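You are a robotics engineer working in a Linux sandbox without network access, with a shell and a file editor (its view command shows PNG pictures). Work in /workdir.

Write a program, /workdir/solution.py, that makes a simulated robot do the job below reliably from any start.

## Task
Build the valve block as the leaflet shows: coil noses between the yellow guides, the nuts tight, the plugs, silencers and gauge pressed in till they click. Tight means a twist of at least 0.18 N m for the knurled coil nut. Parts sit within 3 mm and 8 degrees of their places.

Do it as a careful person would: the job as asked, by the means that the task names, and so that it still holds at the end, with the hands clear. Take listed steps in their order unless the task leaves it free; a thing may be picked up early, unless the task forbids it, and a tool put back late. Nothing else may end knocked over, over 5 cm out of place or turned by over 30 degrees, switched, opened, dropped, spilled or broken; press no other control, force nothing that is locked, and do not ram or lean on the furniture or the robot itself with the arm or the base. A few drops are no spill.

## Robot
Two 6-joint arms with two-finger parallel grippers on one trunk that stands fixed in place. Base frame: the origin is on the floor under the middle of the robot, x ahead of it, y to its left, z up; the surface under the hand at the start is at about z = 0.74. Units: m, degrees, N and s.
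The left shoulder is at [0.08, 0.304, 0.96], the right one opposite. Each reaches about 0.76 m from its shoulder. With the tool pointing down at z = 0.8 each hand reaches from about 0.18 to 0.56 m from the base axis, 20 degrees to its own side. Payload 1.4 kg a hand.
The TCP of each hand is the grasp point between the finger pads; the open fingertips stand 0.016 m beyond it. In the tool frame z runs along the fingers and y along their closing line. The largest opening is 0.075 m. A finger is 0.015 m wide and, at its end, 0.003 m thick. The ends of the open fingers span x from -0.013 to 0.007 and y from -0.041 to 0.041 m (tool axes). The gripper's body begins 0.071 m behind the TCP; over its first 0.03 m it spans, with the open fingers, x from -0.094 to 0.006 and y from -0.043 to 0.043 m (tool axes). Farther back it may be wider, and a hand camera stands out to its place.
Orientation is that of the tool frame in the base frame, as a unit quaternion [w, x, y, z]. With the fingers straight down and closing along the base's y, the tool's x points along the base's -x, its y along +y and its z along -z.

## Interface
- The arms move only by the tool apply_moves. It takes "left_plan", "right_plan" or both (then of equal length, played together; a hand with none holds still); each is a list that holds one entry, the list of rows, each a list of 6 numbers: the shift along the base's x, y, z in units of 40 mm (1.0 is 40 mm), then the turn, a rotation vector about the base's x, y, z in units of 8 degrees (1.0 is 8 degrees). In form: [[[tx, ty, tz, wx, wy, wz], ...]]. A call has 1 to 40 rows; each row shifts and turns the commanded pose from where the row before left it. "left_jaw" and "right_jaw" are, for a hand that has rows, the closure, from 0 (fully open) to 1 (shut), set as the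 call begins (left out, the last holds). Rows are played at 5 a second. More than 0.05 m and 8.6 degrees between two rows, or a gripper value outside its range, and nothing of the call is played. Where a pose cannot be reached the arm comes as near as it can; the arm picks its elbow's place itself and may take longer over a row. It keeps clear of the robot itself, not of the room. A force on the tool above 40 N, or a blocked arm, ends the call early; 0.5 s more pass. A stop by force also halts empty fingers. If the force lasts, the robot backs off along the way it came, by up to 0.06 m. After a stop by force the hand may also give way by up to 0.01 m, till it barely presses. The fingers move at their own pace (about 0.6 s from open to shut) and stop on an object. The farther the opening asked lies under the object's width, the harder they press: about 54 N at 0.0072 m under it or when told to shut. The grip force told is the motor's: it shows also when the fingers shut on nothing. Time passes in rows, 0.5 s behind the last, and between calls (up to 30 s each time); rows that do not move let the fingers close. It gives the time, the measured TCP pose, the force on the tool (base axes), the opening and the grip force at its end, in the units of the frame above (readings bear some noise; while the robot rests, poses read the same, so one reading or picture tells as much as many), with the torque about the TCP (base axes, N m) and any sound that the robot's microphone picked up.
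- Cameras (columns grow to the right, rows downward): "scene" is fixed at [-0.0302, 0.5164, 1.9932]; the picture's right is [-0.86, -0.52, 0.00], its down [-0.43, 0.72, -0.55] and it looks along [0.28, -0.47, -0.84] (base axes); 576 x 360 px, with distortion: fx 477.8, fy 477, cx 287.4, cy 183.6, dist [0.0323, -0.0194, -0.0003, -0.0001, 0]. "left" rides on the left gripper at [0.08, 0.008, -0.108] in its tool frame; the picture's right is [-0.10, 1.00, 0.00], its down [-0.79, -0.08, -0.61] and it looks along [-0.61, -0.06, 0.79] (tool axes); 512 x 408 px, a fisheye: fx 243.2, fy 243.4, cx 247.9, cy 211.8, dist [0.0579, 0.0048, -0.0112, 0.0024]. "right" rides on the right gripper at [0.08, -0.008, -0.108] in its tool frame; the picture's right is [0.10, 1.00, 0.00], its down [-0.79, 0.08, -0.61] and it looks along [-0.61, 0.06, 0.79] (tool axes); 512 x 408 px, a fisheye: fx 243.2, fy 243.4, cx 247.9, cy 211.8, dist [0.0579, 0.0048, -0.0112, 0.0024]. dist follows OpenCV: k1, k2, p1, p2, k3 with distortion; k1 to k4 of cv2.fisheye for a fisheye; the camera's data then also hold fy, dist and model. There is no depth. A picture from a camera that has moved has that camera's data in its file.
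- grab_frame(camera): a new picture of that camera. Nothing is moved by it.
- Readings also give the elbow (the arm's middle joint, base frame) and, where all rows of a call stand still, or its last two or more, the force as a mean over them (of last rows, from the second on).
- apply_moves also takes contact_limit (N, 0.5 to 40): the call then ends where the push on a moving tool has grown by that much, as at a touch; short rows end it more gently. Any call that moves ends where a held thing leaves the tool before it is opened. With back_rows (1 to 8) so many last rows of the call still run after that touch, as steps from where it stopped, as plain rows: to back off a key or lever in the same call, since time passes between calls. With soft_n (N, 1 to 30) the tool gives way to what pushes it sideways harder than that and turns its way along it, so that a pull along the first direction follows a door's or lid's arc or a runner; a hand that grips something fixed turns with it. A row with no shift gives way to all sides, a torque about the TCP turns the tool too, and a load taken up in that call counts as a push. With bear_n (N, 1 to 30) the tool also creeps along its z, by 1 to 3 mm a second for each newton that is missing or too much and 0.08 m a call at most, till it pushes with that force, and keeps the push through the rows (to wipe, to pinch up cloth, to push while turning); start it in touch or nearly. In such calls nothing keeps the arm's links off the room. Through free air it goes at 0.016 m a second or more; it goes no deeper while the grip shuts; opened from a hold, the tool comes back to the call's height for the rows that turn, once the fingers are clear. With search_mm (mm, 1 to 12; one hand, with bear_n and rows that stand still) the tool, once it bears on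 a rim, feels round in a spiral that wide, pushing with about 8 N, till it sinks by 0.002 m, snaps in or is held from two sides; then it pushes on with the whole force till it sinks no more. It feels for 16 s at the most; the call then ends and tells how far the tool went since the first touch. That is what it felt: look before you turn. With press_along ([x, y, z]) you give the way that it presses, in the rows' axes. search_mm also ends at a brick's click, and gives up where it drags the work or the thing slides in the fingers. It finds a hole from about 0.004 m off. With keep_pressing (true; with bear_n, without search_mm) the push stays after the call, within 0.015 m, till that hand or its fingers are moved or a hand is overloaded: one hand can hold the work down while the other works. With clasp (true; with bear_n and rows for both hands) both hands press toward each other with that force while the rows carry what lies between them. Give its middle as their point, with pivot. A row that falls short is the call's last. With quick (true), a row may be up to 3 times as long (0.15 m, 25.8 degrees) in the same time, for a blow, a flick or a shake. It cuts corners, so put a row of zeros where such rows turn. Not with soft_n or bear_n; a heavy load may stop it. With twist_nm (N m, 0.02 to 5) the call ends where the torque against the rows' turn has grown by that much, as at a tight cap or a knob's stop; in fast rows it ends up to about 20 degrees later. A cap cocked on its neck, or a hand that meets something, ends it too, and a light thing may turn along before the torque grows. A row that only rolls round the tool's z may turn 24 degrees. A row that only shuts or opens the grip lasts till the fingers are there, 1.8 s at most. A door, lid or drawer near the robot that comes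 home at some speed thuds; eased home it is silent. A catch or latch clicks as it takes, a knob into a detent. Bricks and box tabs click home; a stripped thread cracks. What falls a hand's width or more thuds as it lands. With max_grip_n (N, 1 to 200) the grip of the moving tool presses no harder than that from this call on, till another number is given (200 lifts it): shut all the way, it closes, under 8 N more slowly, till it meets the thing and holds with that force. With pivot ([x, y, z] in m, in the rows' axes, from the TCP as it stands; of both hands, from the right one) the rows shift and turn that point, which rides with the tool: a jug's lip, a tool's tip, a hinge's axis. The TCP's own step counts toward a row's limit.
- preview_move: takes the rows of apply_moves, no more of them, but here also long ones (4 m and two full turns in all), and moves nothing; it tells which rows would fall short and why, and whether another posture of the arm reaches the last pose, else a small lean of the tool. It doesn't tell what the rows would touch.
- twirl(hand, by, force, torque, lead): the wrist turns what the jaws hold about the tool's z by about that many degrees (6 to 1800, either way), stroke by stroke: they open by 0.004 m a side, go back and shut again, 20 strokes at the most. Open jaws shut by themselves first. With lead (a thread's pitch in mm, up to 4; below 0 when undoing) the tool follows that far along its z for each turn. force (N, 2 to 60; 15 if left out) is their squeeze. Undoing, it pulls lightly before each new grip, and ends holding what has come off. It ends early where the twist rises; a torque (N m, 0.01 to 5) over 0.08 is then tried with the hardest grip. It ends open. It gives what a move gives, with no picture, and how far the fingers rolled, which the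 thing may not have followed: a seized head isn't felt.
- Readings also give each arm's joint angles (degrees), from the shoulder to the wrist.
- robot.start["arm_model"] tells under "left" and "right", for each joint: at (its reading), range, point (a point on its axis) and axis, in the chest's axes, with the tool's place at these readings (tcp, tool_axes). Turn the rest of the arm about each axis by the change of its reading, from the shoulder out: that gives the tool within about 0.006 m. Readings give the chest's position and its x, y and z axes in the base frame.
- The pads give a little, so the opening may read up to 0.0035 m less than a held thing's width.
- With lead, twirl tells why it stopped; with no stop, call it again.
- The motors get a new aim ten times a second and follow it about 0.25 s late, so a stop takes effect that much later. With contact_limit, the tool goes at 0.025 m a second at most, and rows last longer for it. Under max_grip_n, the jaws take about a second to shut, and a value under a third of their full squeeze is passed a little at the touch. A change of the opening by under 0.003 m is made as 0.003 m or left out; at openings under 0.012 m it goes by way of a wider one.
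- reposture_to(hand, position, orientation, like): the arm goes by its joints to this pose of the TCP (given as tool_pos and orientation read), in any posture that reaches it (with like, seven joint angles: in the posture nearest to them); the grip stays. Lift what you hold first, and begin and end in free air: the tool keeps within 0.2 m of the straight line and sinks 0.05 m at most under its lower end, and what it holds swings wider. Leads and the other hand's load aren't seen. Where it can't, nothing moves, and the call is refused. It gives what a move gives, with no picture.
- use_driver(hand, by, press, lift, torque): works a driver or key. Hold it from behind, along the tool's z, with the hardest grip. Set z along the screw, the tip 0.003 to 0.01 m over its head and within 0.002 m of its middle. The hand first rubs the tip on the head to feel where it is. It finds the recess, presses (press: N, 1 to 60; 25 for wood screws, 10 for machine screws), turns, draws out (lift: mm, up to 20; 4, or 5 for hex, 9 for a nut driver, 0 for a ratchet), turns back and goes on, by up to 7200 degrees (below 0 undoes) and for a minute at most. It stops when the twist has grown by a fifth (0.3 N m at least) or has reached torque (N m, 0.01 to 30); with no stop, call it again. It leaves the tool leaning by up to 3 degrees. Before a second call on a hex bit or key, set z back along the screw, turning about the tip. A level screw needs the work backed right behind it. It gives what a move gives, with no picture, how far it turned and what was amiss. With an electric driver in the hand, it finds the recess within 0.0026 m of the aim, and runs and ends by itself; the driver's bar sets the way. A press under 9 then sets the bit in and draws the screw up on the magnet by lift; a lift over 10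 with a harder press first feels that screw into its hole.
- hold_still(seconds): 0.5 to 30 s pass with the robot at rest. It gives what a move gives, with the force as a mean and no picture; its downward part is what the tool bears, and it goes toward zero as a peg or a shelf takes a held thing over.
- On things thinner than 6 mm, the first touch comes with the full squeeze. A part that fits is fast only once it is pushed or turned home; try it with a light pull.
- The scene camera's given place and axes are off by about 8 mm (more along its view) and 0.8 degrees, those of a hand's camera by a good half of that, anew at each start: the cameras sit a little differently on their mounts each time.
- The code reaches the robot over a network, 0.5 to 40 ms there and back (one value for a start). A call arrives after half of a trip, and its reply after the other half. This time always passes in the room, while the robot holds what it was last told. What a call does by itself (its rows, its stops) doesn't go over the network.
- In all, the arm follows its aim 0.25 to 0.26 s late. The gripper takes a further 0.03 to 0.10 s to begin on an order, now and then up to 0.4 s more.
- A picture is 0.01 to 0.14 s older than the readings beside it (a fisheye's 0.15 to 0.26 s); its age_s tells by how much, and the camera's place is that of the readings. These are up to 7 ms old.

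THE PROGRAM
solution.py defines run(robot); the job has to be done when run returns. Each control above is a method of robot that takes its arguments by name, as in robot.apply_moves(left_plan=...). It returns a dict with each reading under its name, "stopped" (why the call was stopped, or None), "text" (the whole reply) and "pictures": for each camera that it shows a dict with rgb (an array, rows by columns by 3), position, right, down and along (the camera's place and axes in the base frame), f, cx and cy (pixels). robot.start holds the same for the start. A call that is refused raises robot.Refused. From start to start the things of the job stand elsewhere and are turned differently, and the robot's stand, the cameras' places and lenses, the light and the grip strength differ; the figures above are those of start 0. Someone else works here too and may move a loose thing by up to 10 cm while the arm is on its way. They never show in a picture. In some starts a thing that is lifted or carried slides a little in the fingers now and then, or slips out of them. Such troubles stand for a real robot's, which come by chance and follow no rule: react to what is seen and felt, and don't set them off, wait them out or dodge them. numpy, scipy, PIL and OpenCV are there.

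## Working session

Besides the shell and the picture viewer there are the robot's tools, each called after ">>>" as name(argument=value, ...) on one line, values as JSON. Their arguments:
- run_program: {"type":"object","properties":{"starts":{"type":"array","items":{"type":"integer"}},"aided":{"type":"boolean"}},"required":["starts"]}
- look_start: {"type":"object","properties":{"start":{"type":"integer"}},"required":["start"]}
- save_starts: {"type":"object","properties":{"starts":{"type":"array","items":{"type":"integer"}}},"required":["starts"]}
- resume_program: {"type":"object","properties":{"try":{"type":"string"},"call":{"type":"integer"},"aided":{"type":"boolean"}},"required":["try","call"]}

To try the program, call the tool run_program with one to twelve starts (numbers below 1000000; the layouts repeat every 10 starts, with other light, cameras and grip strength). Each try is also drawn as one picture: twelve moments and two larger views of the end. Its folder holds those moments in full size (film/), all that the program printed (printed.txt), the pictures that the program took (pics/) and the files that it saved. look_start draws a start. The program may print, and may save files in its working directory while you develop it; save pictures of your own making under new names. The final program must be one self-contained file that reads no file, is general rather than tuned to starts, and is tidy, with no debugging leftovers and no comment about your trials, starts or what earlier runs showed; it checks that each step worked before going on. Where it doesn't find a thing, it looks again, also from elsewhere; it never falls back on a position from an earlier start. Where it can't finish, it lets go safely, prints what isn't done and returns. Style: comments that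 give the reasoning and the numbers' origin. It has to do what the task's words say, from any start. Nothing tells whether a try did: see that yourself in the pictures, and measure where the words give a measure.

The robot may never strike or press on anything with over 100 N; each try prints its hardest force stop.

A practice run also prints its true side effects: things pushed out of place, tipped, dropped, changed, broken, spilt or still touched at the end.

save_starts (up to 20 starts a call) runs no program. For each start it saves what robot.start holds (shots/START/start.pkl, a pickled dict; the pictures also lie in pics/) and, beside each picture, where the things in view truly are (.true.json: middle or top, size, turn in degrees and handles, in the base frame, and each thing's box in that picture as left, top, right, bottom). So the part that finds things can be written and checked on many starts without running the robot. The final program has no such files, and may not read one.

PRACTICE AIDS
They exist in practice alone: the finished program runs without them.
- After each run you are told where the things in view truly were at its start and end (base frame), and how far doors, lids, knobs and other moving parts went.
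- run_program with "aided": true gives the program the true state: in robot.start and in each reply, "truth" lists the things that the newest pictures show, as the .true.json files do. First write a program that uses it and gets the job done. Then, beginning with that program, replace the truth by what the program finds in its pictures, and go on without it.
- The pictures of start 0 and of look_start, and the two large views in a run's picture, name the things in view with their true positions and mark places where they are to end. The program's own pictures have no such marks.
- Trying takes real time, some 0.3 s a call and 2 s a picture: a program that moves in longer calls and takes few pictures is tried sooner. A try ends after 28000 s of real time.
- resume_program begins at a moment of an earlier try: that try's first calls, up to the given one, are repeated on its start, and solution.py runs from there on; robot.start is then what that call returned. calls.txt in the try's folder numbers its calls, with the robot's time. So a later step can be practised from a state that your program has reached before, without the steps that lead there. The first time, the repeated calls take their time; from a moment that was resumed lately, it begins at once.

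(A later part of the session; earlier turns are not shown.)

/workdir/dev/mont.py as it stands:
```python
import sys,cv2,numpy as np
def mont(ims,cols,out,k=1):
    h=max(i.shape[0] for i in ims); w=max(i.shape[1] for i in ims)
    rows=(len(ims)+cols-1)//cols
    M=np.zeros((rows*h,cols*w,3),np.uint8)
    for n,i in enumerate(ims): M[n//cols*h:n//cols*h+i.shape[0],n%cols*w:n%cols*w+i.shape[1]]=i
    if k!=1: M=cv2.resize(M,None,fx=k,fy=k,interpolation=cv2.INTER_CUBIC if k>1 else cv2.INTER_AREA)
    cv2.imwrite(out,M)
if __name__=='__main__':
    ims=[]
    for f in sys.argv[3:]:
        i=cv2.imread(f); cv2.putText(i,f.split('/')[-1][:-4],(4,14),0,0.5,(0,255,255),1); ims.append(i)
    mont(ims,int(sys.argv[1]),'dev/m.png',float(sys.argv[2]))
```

```bash
cd /workdir; cat > dev/kin0.py <<'E'
import numpy as np, pickle
from scipy.spatial.transform import Rotation as Rot
def rv(v): return Rot.from_rotvec(v).as_matrix()
def lg(R): return Rot.from_matrix(R).as_rotvec()
def q2R(q): return Rot.from_quat([q[1],q[2],q[3],q[0]]).as_matrix()
J=[0,1,3,4,5,6]
class Model:
    def __init__(s,m):
        s.at=np.radians(m['at'])[J]; s.pt=np.array(m['point'])[J]+[0,0,0.96]; s.ax=np.array(m['axis'])[J]; s.ax/=np.linalg.norm(s.ax,axis=1)[:,None]
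        s.tcp=np.array(m['tcp'])+[0,0,0.96]; s.R=np.array(m['tool_axes']).T
    def fk(s,q):
        R=np.eye(3); t=np.zeros(3); P=[];A=[]
        for i in range(6):
            P.append(R@s.pt[i]+t); A.append(R@s.ax[i])
            r=rv(s.ax[i]*(q[i]-s.at[i])); t=t+R@(s.pt[i]-r@s.pt[i]); R=R@r
        p=R@s.tcp+t; P=np.array(P);A=np.array(A)
        return p,R@s.R,np.vstack([np.cross(A,p-P).T,A.T])
    def ik(s,p,R,q):
        q=q.copy()
        for k in range(20):
            p1,R1,Jm=s.fk(q); q+=np.linalg.solve(Jm,np.r_[p-p1,lg(R@R1.T)])
        return q
E
cat > dev/a1.py <<'E'
import sys; sys.path.insert(0,'dev')
from kin0 import *
np.set_printoptions(precision=2,suppress=True,linewidth=200)
for s in (0,2,12):
    st=pickle.load(open(f'shots/{s}/start.pkl','rb')); M=Model(st['arm_model']['right'])
    L=pickle.load(open(f'runs/005_start{s}/out.pkl','rb'))
    if s==0:
        for sd in('left','right'):
            m=Model(st['arm_model'][sd]); q=np.radians([0,0,90,90,90,0]); p,R,Jm=m.fk(q); print(sd,p*1e3,R)
    for i,e in enumerate(L):
        if e['kind']!='go': continue
        r=e['r']; q=np.radians(r['right_joint angles'])[J]; p=np.array(r['right_tool_pos']); R=q2R(r['right_orientation'])
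        qc=M.ik(e['cp'],e['cR'],q); qm=M.ik(p,R,q); Jm=M.fk(q)[2]
        tau=Jm.T@np.r_[r['right_wrist_force'],r['right_moment']]
        if s==0 and not(i<29 or 57<=i): continue
        if s==0 and i%2: continue
        if s==2 and (i%2 or e['tag']==''): continue
        print(e['tag'],(p-e['cp'])*1e3,'dq',np.degrees(q-qc),'F',r['right_wrist_force'],'tau',tau,'' if i else np.degrees(q-qm))
E
python3 dev/a1.py
```

```text
left [ 280.99  299.93 1043.73] [[-1.  0.  0.]
 [ 0.  1. -0.]
 [-0. -0. -1.]]
right [ 280.95 -300.04 1043.72] [[-1. -0. -0.]
 [-0.  1. -0.]
 [ 0. -0. -1.]]
 [ 1.8 -1.4  1.2] dq [-0.33 -0.1  -0.1  -0.12 -0.23 -0.37] F [-1.0, 0.0, -0.5] tau [ 0.11  0.24  0.4   0.23 -0.06  0.  ] [-0.04 -0.1   0.19 -0.13 -0.06 -0.07]
ax0 [ 0.  -0.7  1.7] dq [-0.16 -0.34  0.19 -0.07 -0.22 -0.21] F [-2.6, -1.6, -0.2] tau [-0.33  0.25  0.88  0.71  0.15 -0.09] 
ax0 [1.1 0.6 1.6] dq [ 0.   -0.09 -0.31  0.08 -0.21 -0.04] F [-4.6, -1.3, 0.1] tau [-0.03  0.21  1.3   1.14 -0.02 -0.03] 
ax0 [ 0.2 -0.1  1.2] dq [-0.13 -0.24  0.09 -0.07 -0.19 -0.07] F [-2.4, -0.9, 0.2] tau [-0.12  0.07  0.67  0.62  0.05 -0.02] 
ax0 [0.4 0.2 1.2] dq [-0.03 -0.14 -0.11  0.03 -0.19 -0.07] F [2.2, -0.1, -0.9] tau [-0.27  0.16 -0.44 -0.58  0.09 -0.01] 
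ax0 [ 1.9 -0.4  0. ] dq [-0.2   0.41 -0.61  0.18 -0.21 -0.14] F [1.5, 0.7, 0.6] tau [ 0.15 -0.34 -0.61 -0.4  -0.08  0.  ] 
ax0 [-0.7 -0.6 -2.4] dq [-0.16  0.46 -0.21  0.33 -0.22 -0.21] F [4.2, 1.0, -0.2] tau [-0.02 -0.14 -1.13 -1.   -0.02  0.02] 
ax0 [-0.3 -1.8 -1.9] dq [-0.33  0.6  -0.5   0.58 -0.23 -0.27] F [1.8, 0.4, 0.9] tau [-0.01 -0.43 -0.72 -0.42 -0.04  0.  ] 
ax0 [-1.2 -1.8 -2. ] dq [-0.3   0.45 -0.18  0.42 -0.24 -0.34] F [3.5, 0.6, 0.9] tau [-0.07 -0.5  -1.18 -0.8   0.03 -0.04] 
ax0 [-1.8 -1.9 -2.7] dq [-0.27  0.39  0.04  0.45 -0.25 -0.31] F [2.2, -0.2, 0.7] tau [-0.25 -0.36 -0.74 -0.47  0.06 -0.06] 
ax0 [-1.5 -1.1 -2.1] dq [-0.24  0.33 -0.03  0.38 -0.26 -0.27] F [2.8, -0.4, 0.5] tau [-0.41 -0.35 -0.88 -0.64  0.18 -0.06] 
ax0 [-2.6 -1.1 -2.5] dq [-0.14  0.13  0.37  0.28 -0.26 -0.27] F [-0.3, 0.0, 0.5] tau [ 0.01 -0.15 -0.01  0.1  -0.01  0.02] 
ax0 [-1.8 -1.6 -0.3] dq [-0.27 -0.31  0.54 -0.05 -0.25 -0.21] F [3.0, 0.3, 0.0] tau [-0.21 -0.14 -0.83 -0.69  0.06  0.02] 
ax0 [-1.4 -0.3  0.3] dq [-0.1  -0.45  0.62 -0.28 -0.24 -0.14] F [-3.6, -1.2, -0.3] tau [-0.09  0.31  1.14  0.89  0.01 -0.04] 
ax0 [-1.1  0.1  0.8] dq [-0.03 -0.5   0.5  -0.22 -0.23 -0.07] F [-1.8, 0.2, -0.2] tau [ 0.27  0.16  0.52  0.4  -0.09  0.01] 
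ax2 [ 0.2 -1.6 -1. ] dq [-0.33  0.08  0.04 -0.04 -0.23 -0.37] F [-1.7, -0.1, 0.0] tau [ 0.13  0.06  0.44  0.38 -0.06  0.01] 
ax2 [ 0.8 -0.6 -1.2] dq [-0.13  0.15  0.09 -0.26 -0.23 -0.27] F [-1.7, -1.4, -1.0] tau [-0.38  0.45  0.77  0.44  0.14 -0.04] 
ax2 [ 0.6  0.2 -1.2] dq [-0.03  0.22 -0.06 -0.08 -0.23 -0.17] F [-0.6, -0.4, -0.2] tau [-0.04  0.1   0.23  0.15 -0.03 -0.06] 
ax2 [ 0.6  0.1 -0.3] dq [-0.13  0.22 -0.26  0.02 -0.23 -0.17] F [1.6, -0.9, -1.3] tau [-0.5   0.41 -0.06 -0.34  0.2  -0.06] 
ax2 [-0.2 -0.2  0. ] dq [-0.13  0.15 -0.31  0.34 -0.23 -0.17] F [2.1, 0.3, 0.8] tau [-0.05 -0.4  -0.77 -0.49  0.04 -0.05] 
ax2 [ 0.  -0.5  1.1] dq [-0.13  0.08 -0.46  0.46 -0.23 -0.17] F [0.4, -0.2, 0.4] tau [-0.12 -0.13 -0.15 -0.04  0.02 -0.01] 
ax2 [-0.4 -0.5  1.2] dq [-0.13  0.   -0.3   0.48 -0.23 -0.17] F [0.9, 0.4, -0.1] tau [ 0.07  0.   -0.23 -0.22 -0.02  0.01] 
ax2 [-0.9 -0.8  1.7] dq [-0.13 -0.07 -0.24  0.59 -0.23 -0.17] F [0.3, 0.9, 0.1] tau [ 0.34 -0.04 -0.14 -0.09 -0.17  0.02] 
ax2 [-0.4 -0.6  1.9] dq [-0.13 -0.16 -0.27  0.51 -0.23 -0.17] F [0.7, -0.1, 0.3] tau [-0.09 -0.14 -0.25 -0.14  0.03 -0.03] 
ax2 [-0.2  0.3  2.3] dq [-0.03 -0.14 -0.3   0.43 -0.13 -0.07] F [-1.0, 0.1, 0.0] tau [ 0.13  0.07  0.29  0.24 -0.09  0.03] 
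ax2 [-0.2  0.   2.5] dq [-0.03 -0.14 -0.3   0.43 -0.23 -0.07] F [0.1, -0.2, 0.1] tau [-0.08 -0.01 -0.    0.02  0.01 -0.01] 
ax2 [ 0.  -0.3  0.8] dq [-0.13 -0.16  0.03  0.11 -0.23 -0.17] F [-0.5, -0.1, -0.9] tau [ 0.02  0.36  0.35  0.11 -0.02 -0.01] 
ax2 [-0.1 -0.4 -0.7] dq [-0.13 -0.07  0.26 -0.21 -0.13 -0.07] F [2.2, 0.5, 0.5] tau [ 0.02 -0.33 -0.78 -0.55  0.   -0.03] 
ax2 [-0.7 -0.6 -1.7] dq [-0.13  0.    0.3  -0.12 -0.23 -0.17] F [-0.5, -0.2, -0.3] tau [-0.01  0.08  0.16  0.06 -0.01 -0.02] 
rest [-0.6 -0.6 -1.7] dq [-0.13  0.    0.3  -0.12 -0.23 -0.17] F [-0.8, 0.0, -1.0] tau [ 0.09  0.38  0.42  0.14 -0.09  0.01] 
rest [-0.5 -0.6 -1.6] dq [-0.13  0.    0.3  -0.12 -0.23 -0.17] F [-0.4, -0.4, -0.9] tau [-0.1   0.36  0.35  0.1  -0.01 -0.02] 
rest [-0.5 -0.5 -1.5] dq [-0.13  0.    0.3  -0.12 -0.23 -0.17] F [-0.3, -0.4, -0.3] tau [-0.12  0.13  0.18  0.09 -0.01 -0.01] 
rest [-0.4 -0.5 -1.4] dq [-0.13  0.    0.3  -0.12 -0.13 -0.17] F [-0.9, -1.2, -0.5] tau [-0.35  0.23  0.43  0.25  0.15 -0.07] 
rest [-0.4 -0.5 -1.3] dq [-0.13  0.    0.2  -0.12 -0.13 -0.17] F [-0.4, -0.2, -0.3] tau [-0.05  0.13  0.19  0.09  0.01  0.01] 
press10 [ 1.5 -0.3  2. ] dq [ 0.02 -0.08 -0.38  0.4  -0.14 -0.27] F [-0.6, -0.4, 0.4] tau [-0.27 -0.09  0.04  0.09  0.09 -0.04] 
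press10 [ 1.2 -0.6  3.6] dq [ 0.02 -0.41 -0.31  0.46 -0.14 -0.27] F [0.1, -0.5, 1.3] tau [-0.13 -0.54 -0.36 -0.04 -0.   -0.03] 
press10 [ 1.2 -0.7  9.1] dq [ 0.02 -1.06 -0.51  1.31 -0.14 -0.27] F [-1.5, 0.6, 4.1] tau [-0.18 -1.38 -0.31  0.34  0.04  0.  ] 
press10 [ 1.3 -0.9 15. ] dq [ 0.02 -1.83 -0.67  2.24 -0.14 -0.27] F [-1.6, 1.0, 6.2] tau [-0.04 -2.09 -0.55  0.5  -0.01 -0.01] 
press10 [ 0.9 -1.4 20.4] dq [-0.08 -2.51 -0.81  3.06 -0.14 -0.37] F [-2.2, 0.8, 9.1] tau [-0.24 -3.2  -1.04  0.58  0.17 -0.07] 
press10 [ 0.9 -1.4 26. ] dq [-0.08 -3.21 -0.91  3.96 -0.14 -0.37] F [-2.9, 2.3, 11.2] tau [ 0.07 -3.71 -0.88  0.98 -0.01  0.02] 
press10 [ 1.  -1.4 31.6] dq [-0.08 -4.03 -0.98  4.75 -0.14 -0.37] F [-2.9, 2.2, 14.0] tau [ 0.03 -4.83 -1.47  0.99  0.    0.01] 
rel10 [ 1.2 -1.  29.8] dq [ 0.02 -3.75 -0.96  4.55 -0.14 -0.37] F [-3.7, 1.5, 13.1] tau [-0.41 -4.33 -1.1   1.13  0.16 -0.03] 
rel10 [ 1.4 -0.7 20.5] dq [ 0.02 -2.51 -0.91  3.16 -0.14 -0.27] F [-1.3, 0.7, 9.2] tau [-0.07 -3.32 -1.29  0.46  0.04 -0.02] 
rel10 [ 1.3 -0.6 11.2] dq [ 0.02 -1.21 -0.66  1.72 -0.14 -0.27] F [-2.3, 0.3, 4.2] tau [-0.45 -1.24 -0.07  0.54  0.18 -0.06] 
press0 [-0.2 -0.6  3.3] dq [-0.16 -0.59  0.34  0.05 -0.3  -0.27] F [-0.4, 0.0, 0.9] tau [-0.06 -0.3  -0.06  0.11  0.01 -0.05] 
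press0 [ 0.8 -0.2  3. ] dq [-0.06 -0.54  0.1   0.03 -0.3  -0.17] F [0.7, 0.2, 0.9] tau [ 0.26 -0.44 -0.31 -0.06 -0.09  0.  ] 
press0 [ 1.1 -0.6  8. ] dq [-0.06 -1.01 -0.1   0.7  -0.2  -0.27] F [-0.3, -0.9, 3.6] tau [-0.38 -1.56 -0.81  0.04  0.09 -0.04] 
press0 [ 1.2 -0.6 13.6] dq [-0.06 -1.7  -0.26  1.55 -0.2  -0.27] F [0.4, 0.1, 4.4] tau [ 0.14 -1.86 -0.94  0.09 -0.07  0.  ] 
press0 [ 1.1 -0.7 19.2] dq [-0.06 -2.31 -0.38  2.29 -0.2  -0.27] F [-1.7, 0.4, 7.5] tau [-0.26 -2.77 -0.89  0.63  0.05 -0.05] 
press0 [ 1.1 -0.7 24.8] dq [-0.06 -2.93 -0.47  3.1  -0.2  -0.27] F [-2.7, 1.7, 10.1] tau [-0.11 -3.49 -0.81  1.13  0.06  0.02] 
press0 [ 0.9 -0.9 30.6] dq [-0.06 -3.68 -0.53  3.8  -0.2  -0.27] F [-2.8, 1.0, 11.9] tau [-0.38 -4.28 -1.26  1.12  0.1  -0.  ] 
rel0 [ 0.8 -1.2 28.8] dq [-0.06 -3.43 -0.52  3.64 -0.2  -0.27] F [-2.8, 1.5, 10.6] tau [-0.15 -3.7  -0.91  1.14  0.09 -0.04] 
rel0 [ 1.  -0.9 19.2] dq [-0.06 -2.31 -0.38  2.39 -0.2  -0.27] F [-0.9, -0.3, 8.1] tau [-0.34 -3.14 -1.29  0.49  0.14 -0.02] 
rel0 [ 1.  -0.7  9.8] dq [-0.06 -1.24 -0.25  1.09 -0.2  -0.17] F [-2.1, 0.8, 2.8] tau [-0.27 -0.66  0.27  0.67  0.07  0.01] 
press35 [1.1 0.7 3.1] dq [ 0.16 -0.48  0.02  0.32 -0.15 -0.2 ] F [0.3, 0.9, -0.3] tau [ 0.46  0.17  0.17  0.08 -0.13 -0.01] 
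press35 [ 1.4 -0.1  5.7] dq [ 0.06 -0.83 -0.09  0.59 -0.15 -0.2 ] F [-1.6, 0.6, 2.7] tau [-0.13 -0.85 -0.06  0.11  0.01 -0.03] 
press35 [ 1.3 -0.3 11.2] dq [ 0.06 -1.7  -0.07  1.43 -0.25 -0.2 ] F [-3.4, 1.1, 7.1] tau [-0.39 -2.33 -0.44  0.17  0.11 -0.06] 
press35 [ 1.3 -0.1 16.5] dq [ 0.06 -2.68 -0.12  2.46 -0.25 -0.2 ] F [-6.3, 3.9, 10.3] tau [-0.05 -3.03  0.2   0.65 -0.03  0.02] 
press35 [ 1.2  0.  22.3] dq [ 0.06 -3.58 -0.14  3.38 -0.25 -0.2 ] F [-8.0, 4.7, 13.7] tau [-0.14 -4.13  0.05  0.75 -0.02  0.  ] 
press35 [ 1.3 -0.4 27.5] dq [-0.04 -4.49 -0.12  4.27 -0.25 -0.2 ] F [-9.9, 6.5, 18.6] tau [ 0.09 -5.78 -0.25  0.82 -0.09 -0.  ] 
press35 [ 1.4 -0.4 33. ] dq [ 0.06 -5.42 -0.17  5.26 -0.25 -0.2 ] F [-12.2, 7.7, 23.6] tau [ 0.03 -7.43 -0.53  0.94 -0.1  -0.02] 
rel35 [ 1.2 -0.8 31.2] dq [-0.04 -5.08 -0.19  4.93 -0.25 -0.2 ] F [-10.3, 7.8, 22.0] tau [ 0.49 -7.03 -0.71  0.76 -0.23  0.04] 
rel35 [ 1.4 -0.4 22.1] dq [-0.04 -3.48 -0.24  3.48 -0.25 -0.2 ] F [-7.7, 5.3, 15.0] tau [ 0.15 -4.69 -0.27  0.64 -0.08  0.01] 
rel35 [ 1.5 -0.3 13.2] dq [ 0.06 -1.92 -0.29  1.98 -0.25 -0.2 ] F [-4.9, 3.0, 9.5] tau [-0.04 -2.99 -0.23  0.39 -0.01 -0.  ] 
 [-3.9 -0.2  1.9] dq [-0.12 -0.73  0.72  0.21 -0.16 -0.19] F [-3.6, -1.0, -0.9] tau [-0.29  0.64  1.37  0.91  0.12 -0.08] [-0.01  0.11 -0.11  0.08  0.09 -0.1 ]
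 [0.6 0.3 2.6] dq [-0.02 -0.39 -0.01  0.2  -0.26 -0.09] F [0.1, -0.4, 1.4] tau [-0.19 -0.54 -0.32 -0.02  0.04  0.02] 
push [-1.1 -0.  -0.1] dq [-0.02 -0.11  0.2  -0.   -0.26 -0.16] F [-1.3, -0.2, 0.8] tau [-0.01 -0.06  0.35  0.32 -0.03 -0.03] 
push [-0.9  1.2  0.4] dq [ 0.1  -0.19  0.22 -0.07 -0.25 -0.02] F [-1.7, -0.3, 0.6] tau [ 0.    0.09  0.55  0.42  0.01 -0.06] 
push [0.8 0.2 0.4] dq [-0.08 -0.13  0.06 -0.2  -0.24 -0.18] F [-0.2, -0.9, 0.2] tau [-0.33 -0.04  0.06  0.06  0.08 -0.04] 
push [ 0.3 -6.4  0.5] dq [-0.4  -0.25  0.15  0.07  1.06 -0.59] F [-3.1, -1.1, -0.2] tau [-0.22  0.69  1.32  0.81  0.07 -0.07] 
push [  0.  -17.3   1. ] dq [-1.22 -0.2   0.03  0.63  2.65 -0.71] F [-0.3, -3.6, 0.6] tau [-1.44 -0.09  0.17  0.18  0.46 -0.09] 
push [  0.  -28.    0.8] dq [-1.93 -0.38  0.21  0.97  4.62 -1.24] F [-0.4, -6.1, 1.7] tau [-2.39 -0.53  0.    0.18  0.88 -0.22] 
push [  0.  -39.2   0.6] dq [-2.55 -0.58  0.4   1.41  6.69 -2.08] F [-0.2, -8.9, 1.9] tau [-3.44 -0.48  0.14  0.32  1.32 -0.39] 
push [  0.1 -50.1   0.5] dq [-3.15 -0.82  0.58  2.04  8.84 -3.13] F [-1.8, -10.8, 2.7] tau [-4.06 -0.48  0.66  0.74  1.56 -0.48] 
push [  0.1 -61.6   0.5] dq [-3.96 -0.98  0.57  2.77 10.37 -3.99] F [-1.4, -13.4, 3.8] tau [-5.   -0.83  0.5   0.8   1.99 -0.7 ] 
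push [  0.  -72.7   0.5] dq [-4.56 -1.08  0.56  3.78 12.18 -4.87] F [-3.0, -15.7, 4.5] tau [-5.78 -0.72  1.14  1.3   2.32 -0.82] 
push [ -0.1 -83.6   0.5] dq [-5.07 -1.4   0.75  4.58 14.48 -5.56] F [-1.5, -18.5, 3.4] tau [-6.96 -0.43  1.06  1.12  2.84 -0.94] 
push [ -0.1 -94.9   0.3] dq [-5.67 -1.76  0.95  5.47 16.65 -6.08] F [-1.9, -20.4, 6.8] tau [-7.65 -1.66  0.56  1.22  3.09 -1.04] 
push [  -0.1 -106.1    0.1] dq [-6.47 -1.95  0.86  6.75 18.2  -6.83] F [-3.1, -23.2, 7.3] tau [-8.64 -1.49  1.17  1.69  3.5  -1.2 ] 
push [  -0.3 -117.2   -0.1] dq [-7.16 -2.07  0.57  8.33 20.12 -7.5 ] F [-1.4, -23.7, 8.7] tau [-8.98 -2.24  0.35  1.39  3.61 -1.19] 
 [-2.7 -2.2 -2.1] dq [-0.22  0.31  0.09  0.3   0.04 -0.09] F [3.0, 1.0, -1.3] tau [ 0.28 -0.09 -0.93 -0.75 -0.11  0.11] 
 [-3.1  0.4 -3.8] dq [ 0.08  0.17  0.72 -0.29  0.04  0.11] F [-0.4, 0.2, -1.9] tau [0.05 0.66 0.51 0.02 0.01 0.03] 
```

```bash
cd /workdir
python3 - <<'E'
import cv2,pickle,sys
sys.path.insert(0,'dev')
from mont import mont
L=[e for e in pickle.load(open('runs/005_start10/out.pkl','rb')) if e['kind']=='snap']
for i,e in enumerate(L): cv2.imwrite(f'pics/v{i:02d}.png',e['pic']['rgb'][:,:,::-1])
ims=[]
for i in [3,7,10,13,18,22]:
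    im=L[i]['pic']['rgb'][:250,:,::-1].copy(); cv2.putText(im,str(i),(4,14),0,0.5,(0,255,255),1); ims.append(im)
mont(ims,2,'dev/m.png',1.9)
E
```

```text
(no output)
```

View /workdir/dev/m.png

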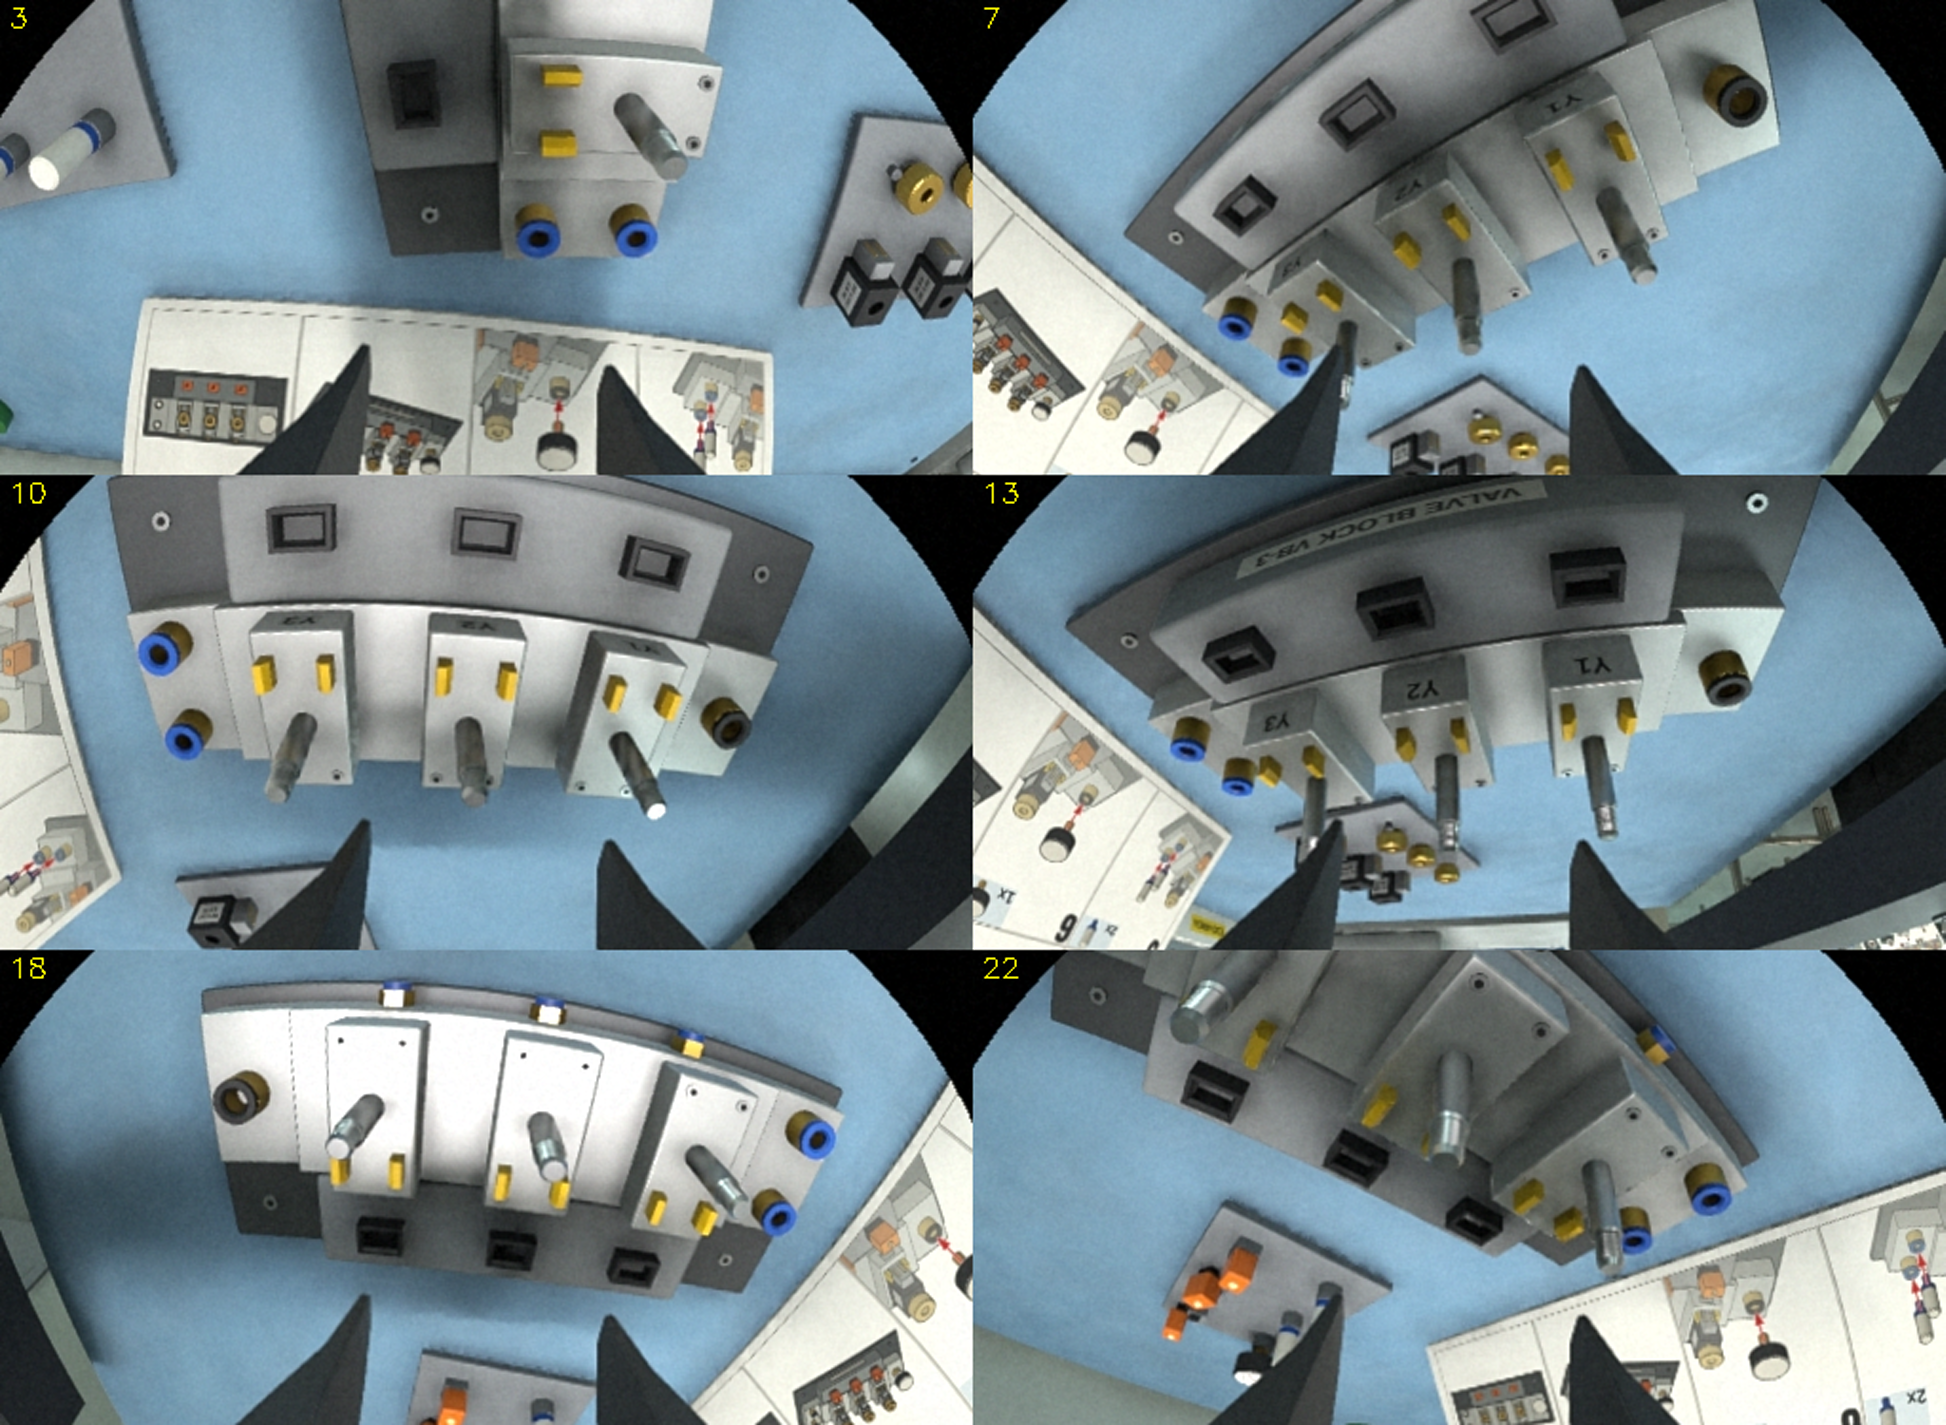

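```bash
cd /workdir; cat > dev/ba0.py <<'E'
import sys; sys.path.insert(0,'dev')
from kin0 import *
from scipy.optimize import least_squares
np.set_printoptions(precision=2,suppress=True,linewidth=200)
L=[e for e in pickle.load(open('runs/005_start10/out.pkl','rb')) if e['kind']=='snap']
def proj(pic,Pc):
    r=np.hypot(Pc[:,0],Pc[:,1]); th=np.arctan2(r,Pc[:,2]); k=pic['dist']; t2=th*th
    s=th*(1+t2*(k[0]+t2*(k[1]+t2*(k[2]+t2*k[3]))))/np.maximum(r,1e-9)
    return np.c_[pic['f']*s*Pc[:,0]+pic['cx'],pic['fy']*s*Pc[:,1]+pic['cy']]
par=dict(py0=-66,py1=60,pz=6,scx=135,scy=-48,bx=120,by1=5,by2=42,bz=50,gx=-120,gy=24,gz=50,p=62,sty=24,sy=-40,sz=35,vx=15,vy0=-8,vy1=55,vz=60,tx=95,ty=-60,tz=28,mx=98,my0=-12,my1=58,mz=36,ex=140,ey0=-12,ey1=58,ez=33,gdx=10,gdy=2,gdz=68)
def pts(d):
    g=type('g',(),d); P={}
    P['sc+']=(g.scx,g.scy,g.pz);P['sc-']=(-g.scx,g.scy,g.pz);P['b1']=(g.bx,g.by1,g.bz);P['b2']=(g.bx,g.by2,g.bz);P['g']=(g.gx,g.gy,g.gz)
    for i in (1,2,3):
        x=(i-2)*g.p; P[f'st{i}']=(x,g.sty,102);P[f'S{i}']=(x,g.sy,g.sz)
        for a,sa in(('+',1),('-',-1)):
            P[f'gd{i}{a}']=(x+sa*g.gdx,g.gdy,g.gdz)
            for b,y in(('+',g.vy1),('-',g.vy0)): P[f'v{i}{a}{b}']=(x+sa*g.vx,y,g.vz)
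    for a,sa in(('+',1),('-',-1)):
        P[f't{a}-']=(sa*g.tx,g.ty,g.tz)
        for b in '+-':
            P[f'p{a}{b}']=(sa*150,g.py1 if b=='+' else g.py0,g.pz);P[f'm{a}{b}']=(sa*g.mx,g.my1 if b=='+' else g.my0,g.mz);P[f'e{a}{b}']=(sa*g.ex,g.ey1 if b=='+' else g.ey0,g.ez)
    return P
obs={10:((0,475),{'p--':(813,541),'sc+':(161,520),'sc-':(761,574),'b1':(159,652),'b2':(183,741),'g':(731,730),'st3':(279,791),'st2':(474,793),'st1':(655,809),'S3':(302,527),'S2':(486,532),'S1':(655,564),'v2+-':(429,637),'v2--':(526,640),'v2++':(422,786),'v2-+':(512,787),'gd2+':(443,679),'gd2-':(508,683),'gd3+':(261,678),'gd3-':(325,675),'e--':(777,658),'e-+':(722,776),'m--':(709,645),'m+-':(216,606),'e+-':(129,613),'t--':(731,526)}),
3:((0,0),{'sc+':(430,214),'b1':(538,238),'b2':(634,236),'st3':(672,164),'S3':(413,98),'v3--':(510,53),'v3-+':(722,66),'v3+-':(511,153),'v3++':(702,157),'p+-':(393,255),'t+-':(375,170),'e+-':(505,257),'gd3-':(562,77),'gd3+':(557,146)}),
7:((973,0),{'sc+':(1175,237),'b1':(1234,326),'b2':(1293,364),'g':(1741,101),'st1':(1644,273),'st2':(1470,346),'S3':(1245,208),'S2':(1358,117),'p+-':(1126,235),'t+-':(1175,212),'m--':(1649,41),'m-+':(1698,190),'e-+':(1780,142)}),
13:((973,475),{'sc+':(1129,640),'sc-':(1757,502),'b1':(1187,748),'b2':(1237,785),'g':(1728,686),'st1':(1606,832),'st2':(1449,846),'S1':(1590,584),'S2':(1398,613),'S3':(1238,660),'p+-':(1068,625),'t+-':(1151,634),'t--':(1684,513),'m--':(1686,625),'e--':(1784,607),'v1+-':(1548,686),'v1--':(1640,678)}),
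18:((0,950),{'sc-':(269,1202),'sc+':(726,1260),'g':(236,1100),'b2':(815,1139),'b1':(777,1218),'st1':(339,1145),'st2':(554,1168),'S1':(380,1240),'S2':(511,1252),'S3':(635,1270),'p-+':(203,990),'p--':(239,1233),'p++':(841,1090),'e-+':(202,1014),'m-+':(290,1010),'v1-+':(326,1025),'v1++':(420,1029),'v1+-':(414,1194),'v2-+':(506,1042),'v2++':(603,1053),'v2--':(485,1205)}),
22:((973,950),{'sc-':(1097,996),'b2':(1711,1197),'b1':(1634,1240),'st2':(1449,1155),'st3':(1609,1267),'st1':(1187,1021),'S1':(1214,1094),'S2':(1355,1163),'S3':(1474,1222)})}
K=[k for k in par if k!='py0']
Rm=rv([0,0,np.radians(7)]); tm=np.array([448,-192,740.])
def pose(v,x):
    pic=L[v]['pic']; Rc=np.c_[pic['right'],pic['down'],pic['along']]
    return Rm.T@rv(x[3:]/100)@Rc, Rm.T@(pic['position']*1e3+x[:3]-tm)
def res(x):
    d=dict(par); d.update(zip(K,x)); P=pts(d); out=[]
    for n,(v,(o,ob)) in enumerate(obs.items()):
        R,t=pose(v,x[len(K)+6*n:][:6])
        out.append((proj(L[v]['pic'],(np.array([P[k] for k in ob])-t)@R)-((np.array(list(ob.values()))-o+.5)/1.9-.5)).ravel())
    return np.concatenate(out)
x0=np.r_[[par[k] for k in K],np.zeros(36)]
s=least_squares(res,x0,loss='soft_l1')
print({k:round(float(v),1) for k,v in zip(K,s.x)}); print(np.sqrt(np.mean(s.fun**2)),np.abs(s.fun).max())
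x=s.x[len(K):].reshape(-1,6).copy(); x[:,3:]*=.573; print(x)
E
python3 dev/ba0.py
```

```text
{'py1': 67.0, 'pz': 11.1, 'scx': 128.4, 'scy': -44.1, 'bx': 120.8, 'by1': 3.1, 'by2': 44.0, 'bz': 44.8, 'gx': -121.1, 'gy': 23.1, 'gz': 43.5, 'p': 59.2, 'sty': 27.6, 'sy': -38.4, 'sz': 47.1, 'vx': 15.8, 'vy0': -7.7, 'vy1': 54.8, 'vz': 61.7, 'tx': 87.9, 'ty': -57.7, 'tz': 40.7, 'mx': 96.1, 'my0': -10.6, 'my1': 57.8, 'mz': 39.9, 'ex': 140.9, 'ey0': -10.2, 'ey1': 58.0, 'ez': 29.9, 'gdx': 10.6, 'gdy': 5.4, 'gdz': 69.7}
0.7954149570418212 6.252876949615143
[[ 4.48 -7.6   0.67 -0.94  3.46 -2.81]
 [ 0.43 -5.92  5.07  1.05  3.4  -2.25]
 [ 1.85 -7.39  4.17 -0.23  3.9  -1.93]
 [ 1.1  -7.29  0.99  0.65  3.93 -1.59]
 [ 1.18 -0.95  6.8   1.16  2.54 -2.54]
 [-1.37 -4.03  4.4   0.97  2.96 -1.93]]
```

```bash
cd /workdir; python3 - <<'E'
import cv2,pickle,sys
sys.path.insert(0,'dev')
from mont import mont
L=[e for e in pickle.load(open('runs/005_start10/out.pkl','rb')) if e['kind']=='snap']
ims=[]
for i in [25,26,27,30,34,36,37,38]:
    im=L[i]['pic']['rgb'][:220,:,::-1].copy(); cv2.putText(im,str(i),(4,14),0,0.5,(0,255,255),1); ims.append(im)
mont(ims,2,'dev/m.png',1.9)
E
```

```text
(no output)
```

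View /workdir/dev/m.png

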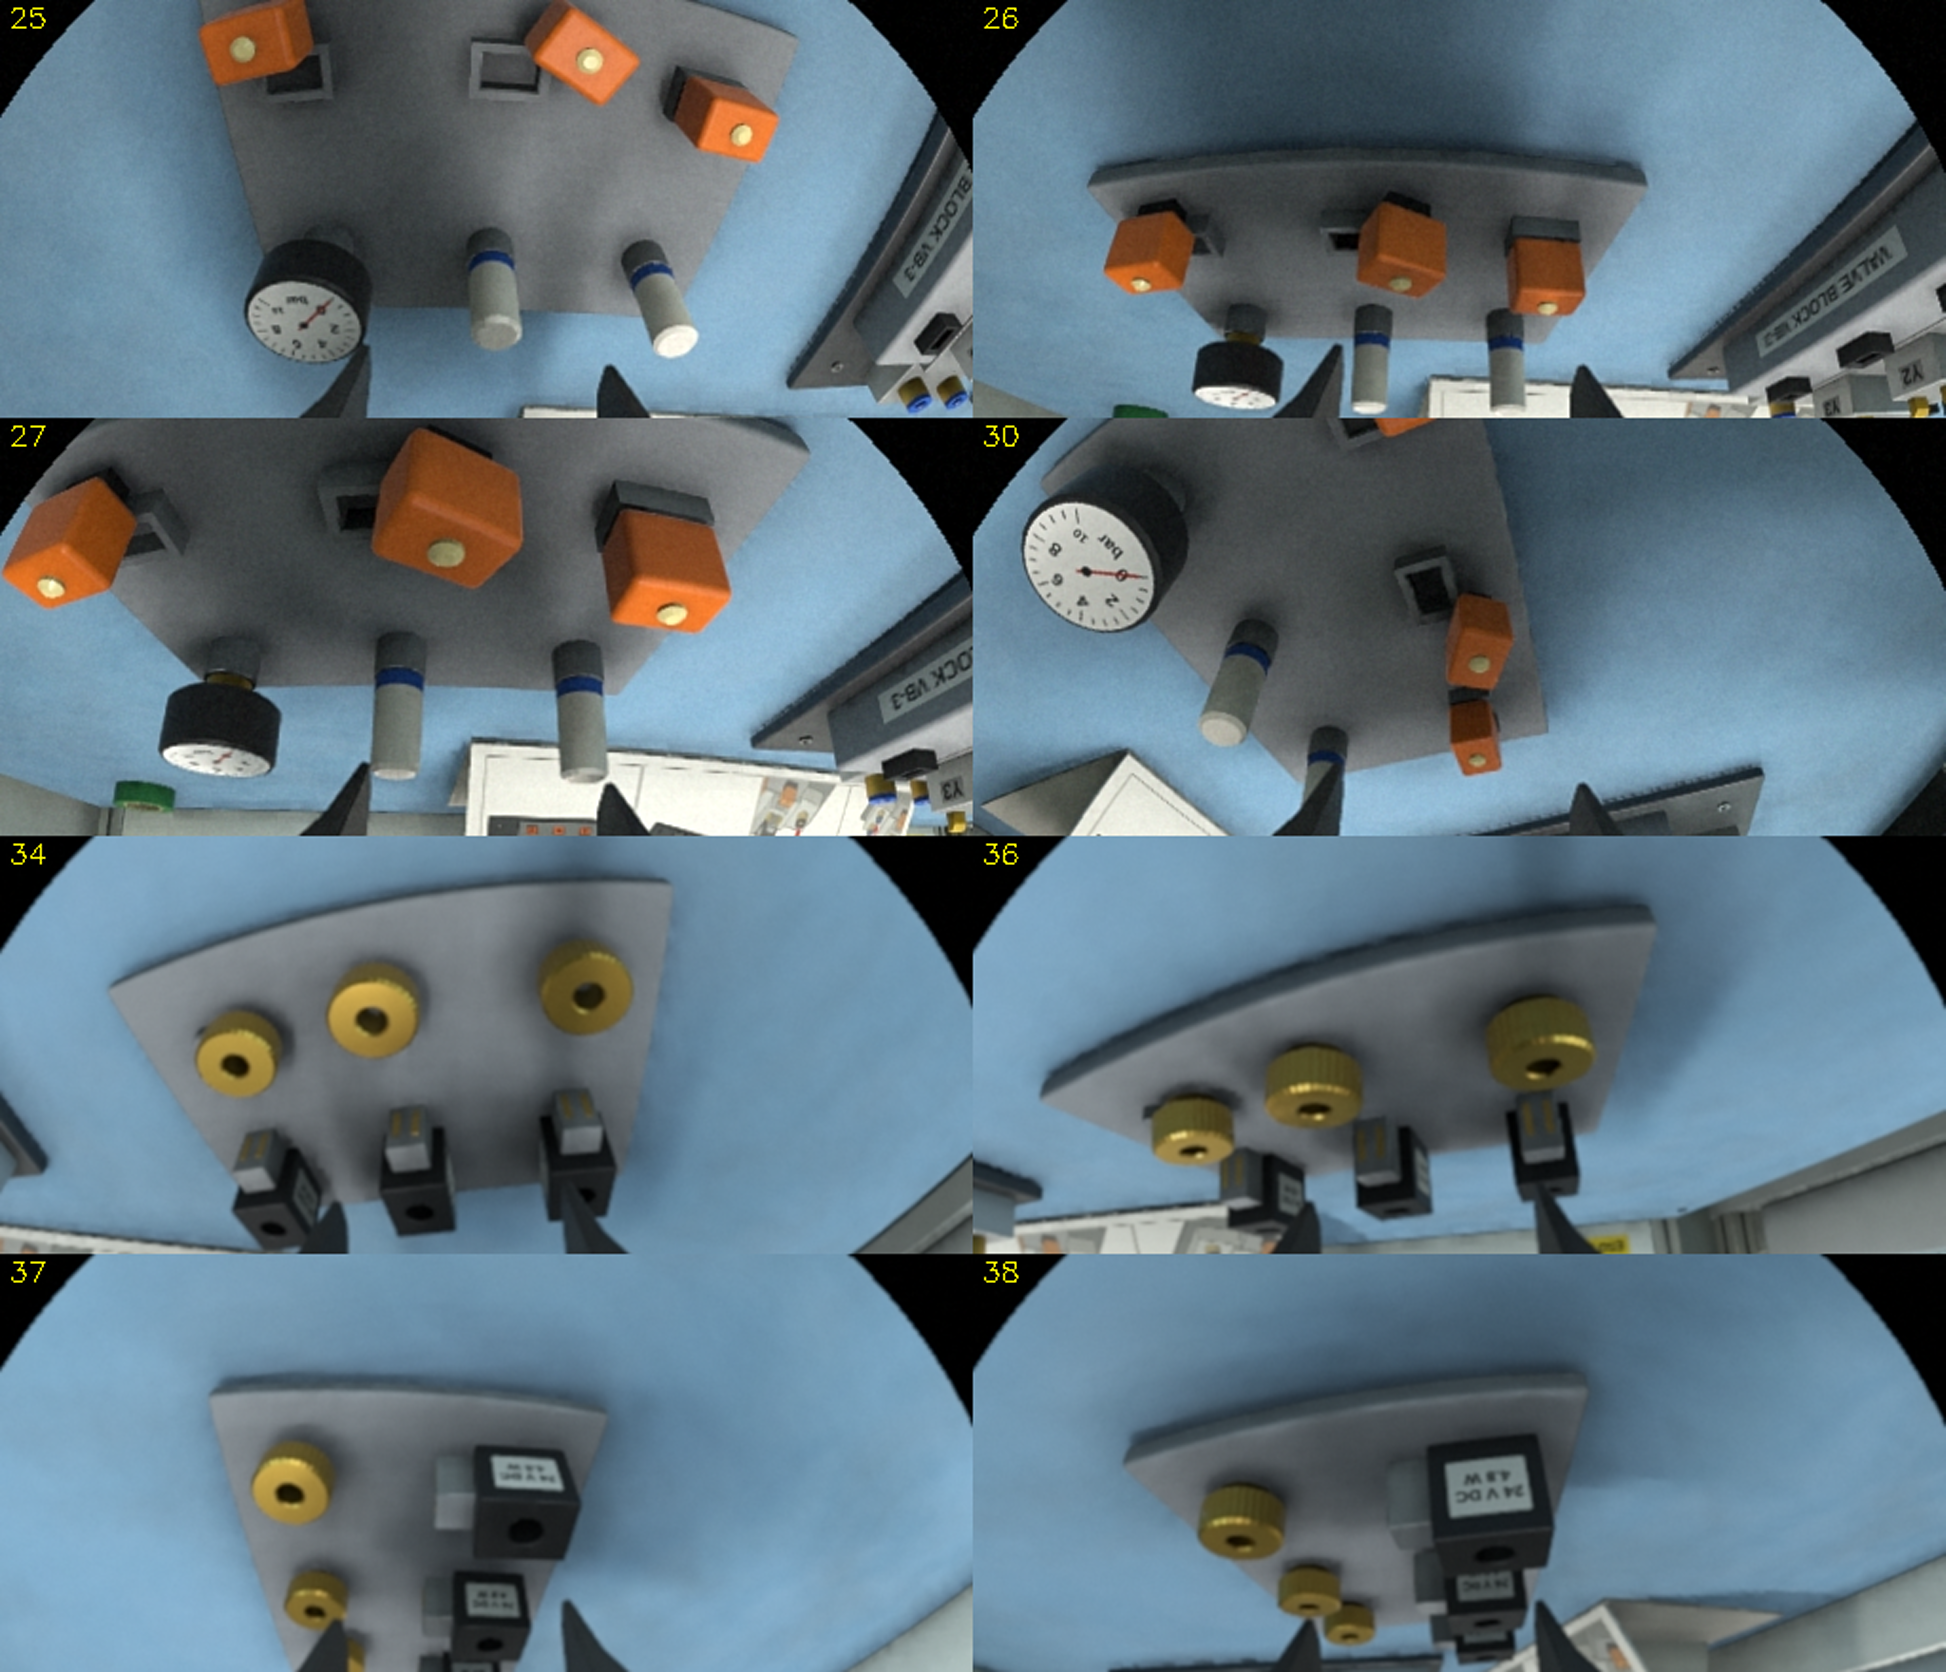

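```bash
cd /workdir; python3 - <<'E'
import cv2,pickle,sys,numpy as np
sys.path.insert(0,'dev')
from mont import mont
L=pickle.load(open('runs/004_start10/out.pkl','rb'))
ims=[]
for i in [4,6,8,9]:
    im=L[i]['pictures']['right']['rgb'][170:408,60:430,::-1].astype(float); im=(255*(im/255)**0.55).astype(np.uint8).copy(); cv2.putText(im,str(L[i]['read']['right_width']),(4,14),0,0.5,(0,255,255),1); ims.append(im)
mont(ims,2,'dev/m.png',2.6)
E
```

```text
(no output)
```

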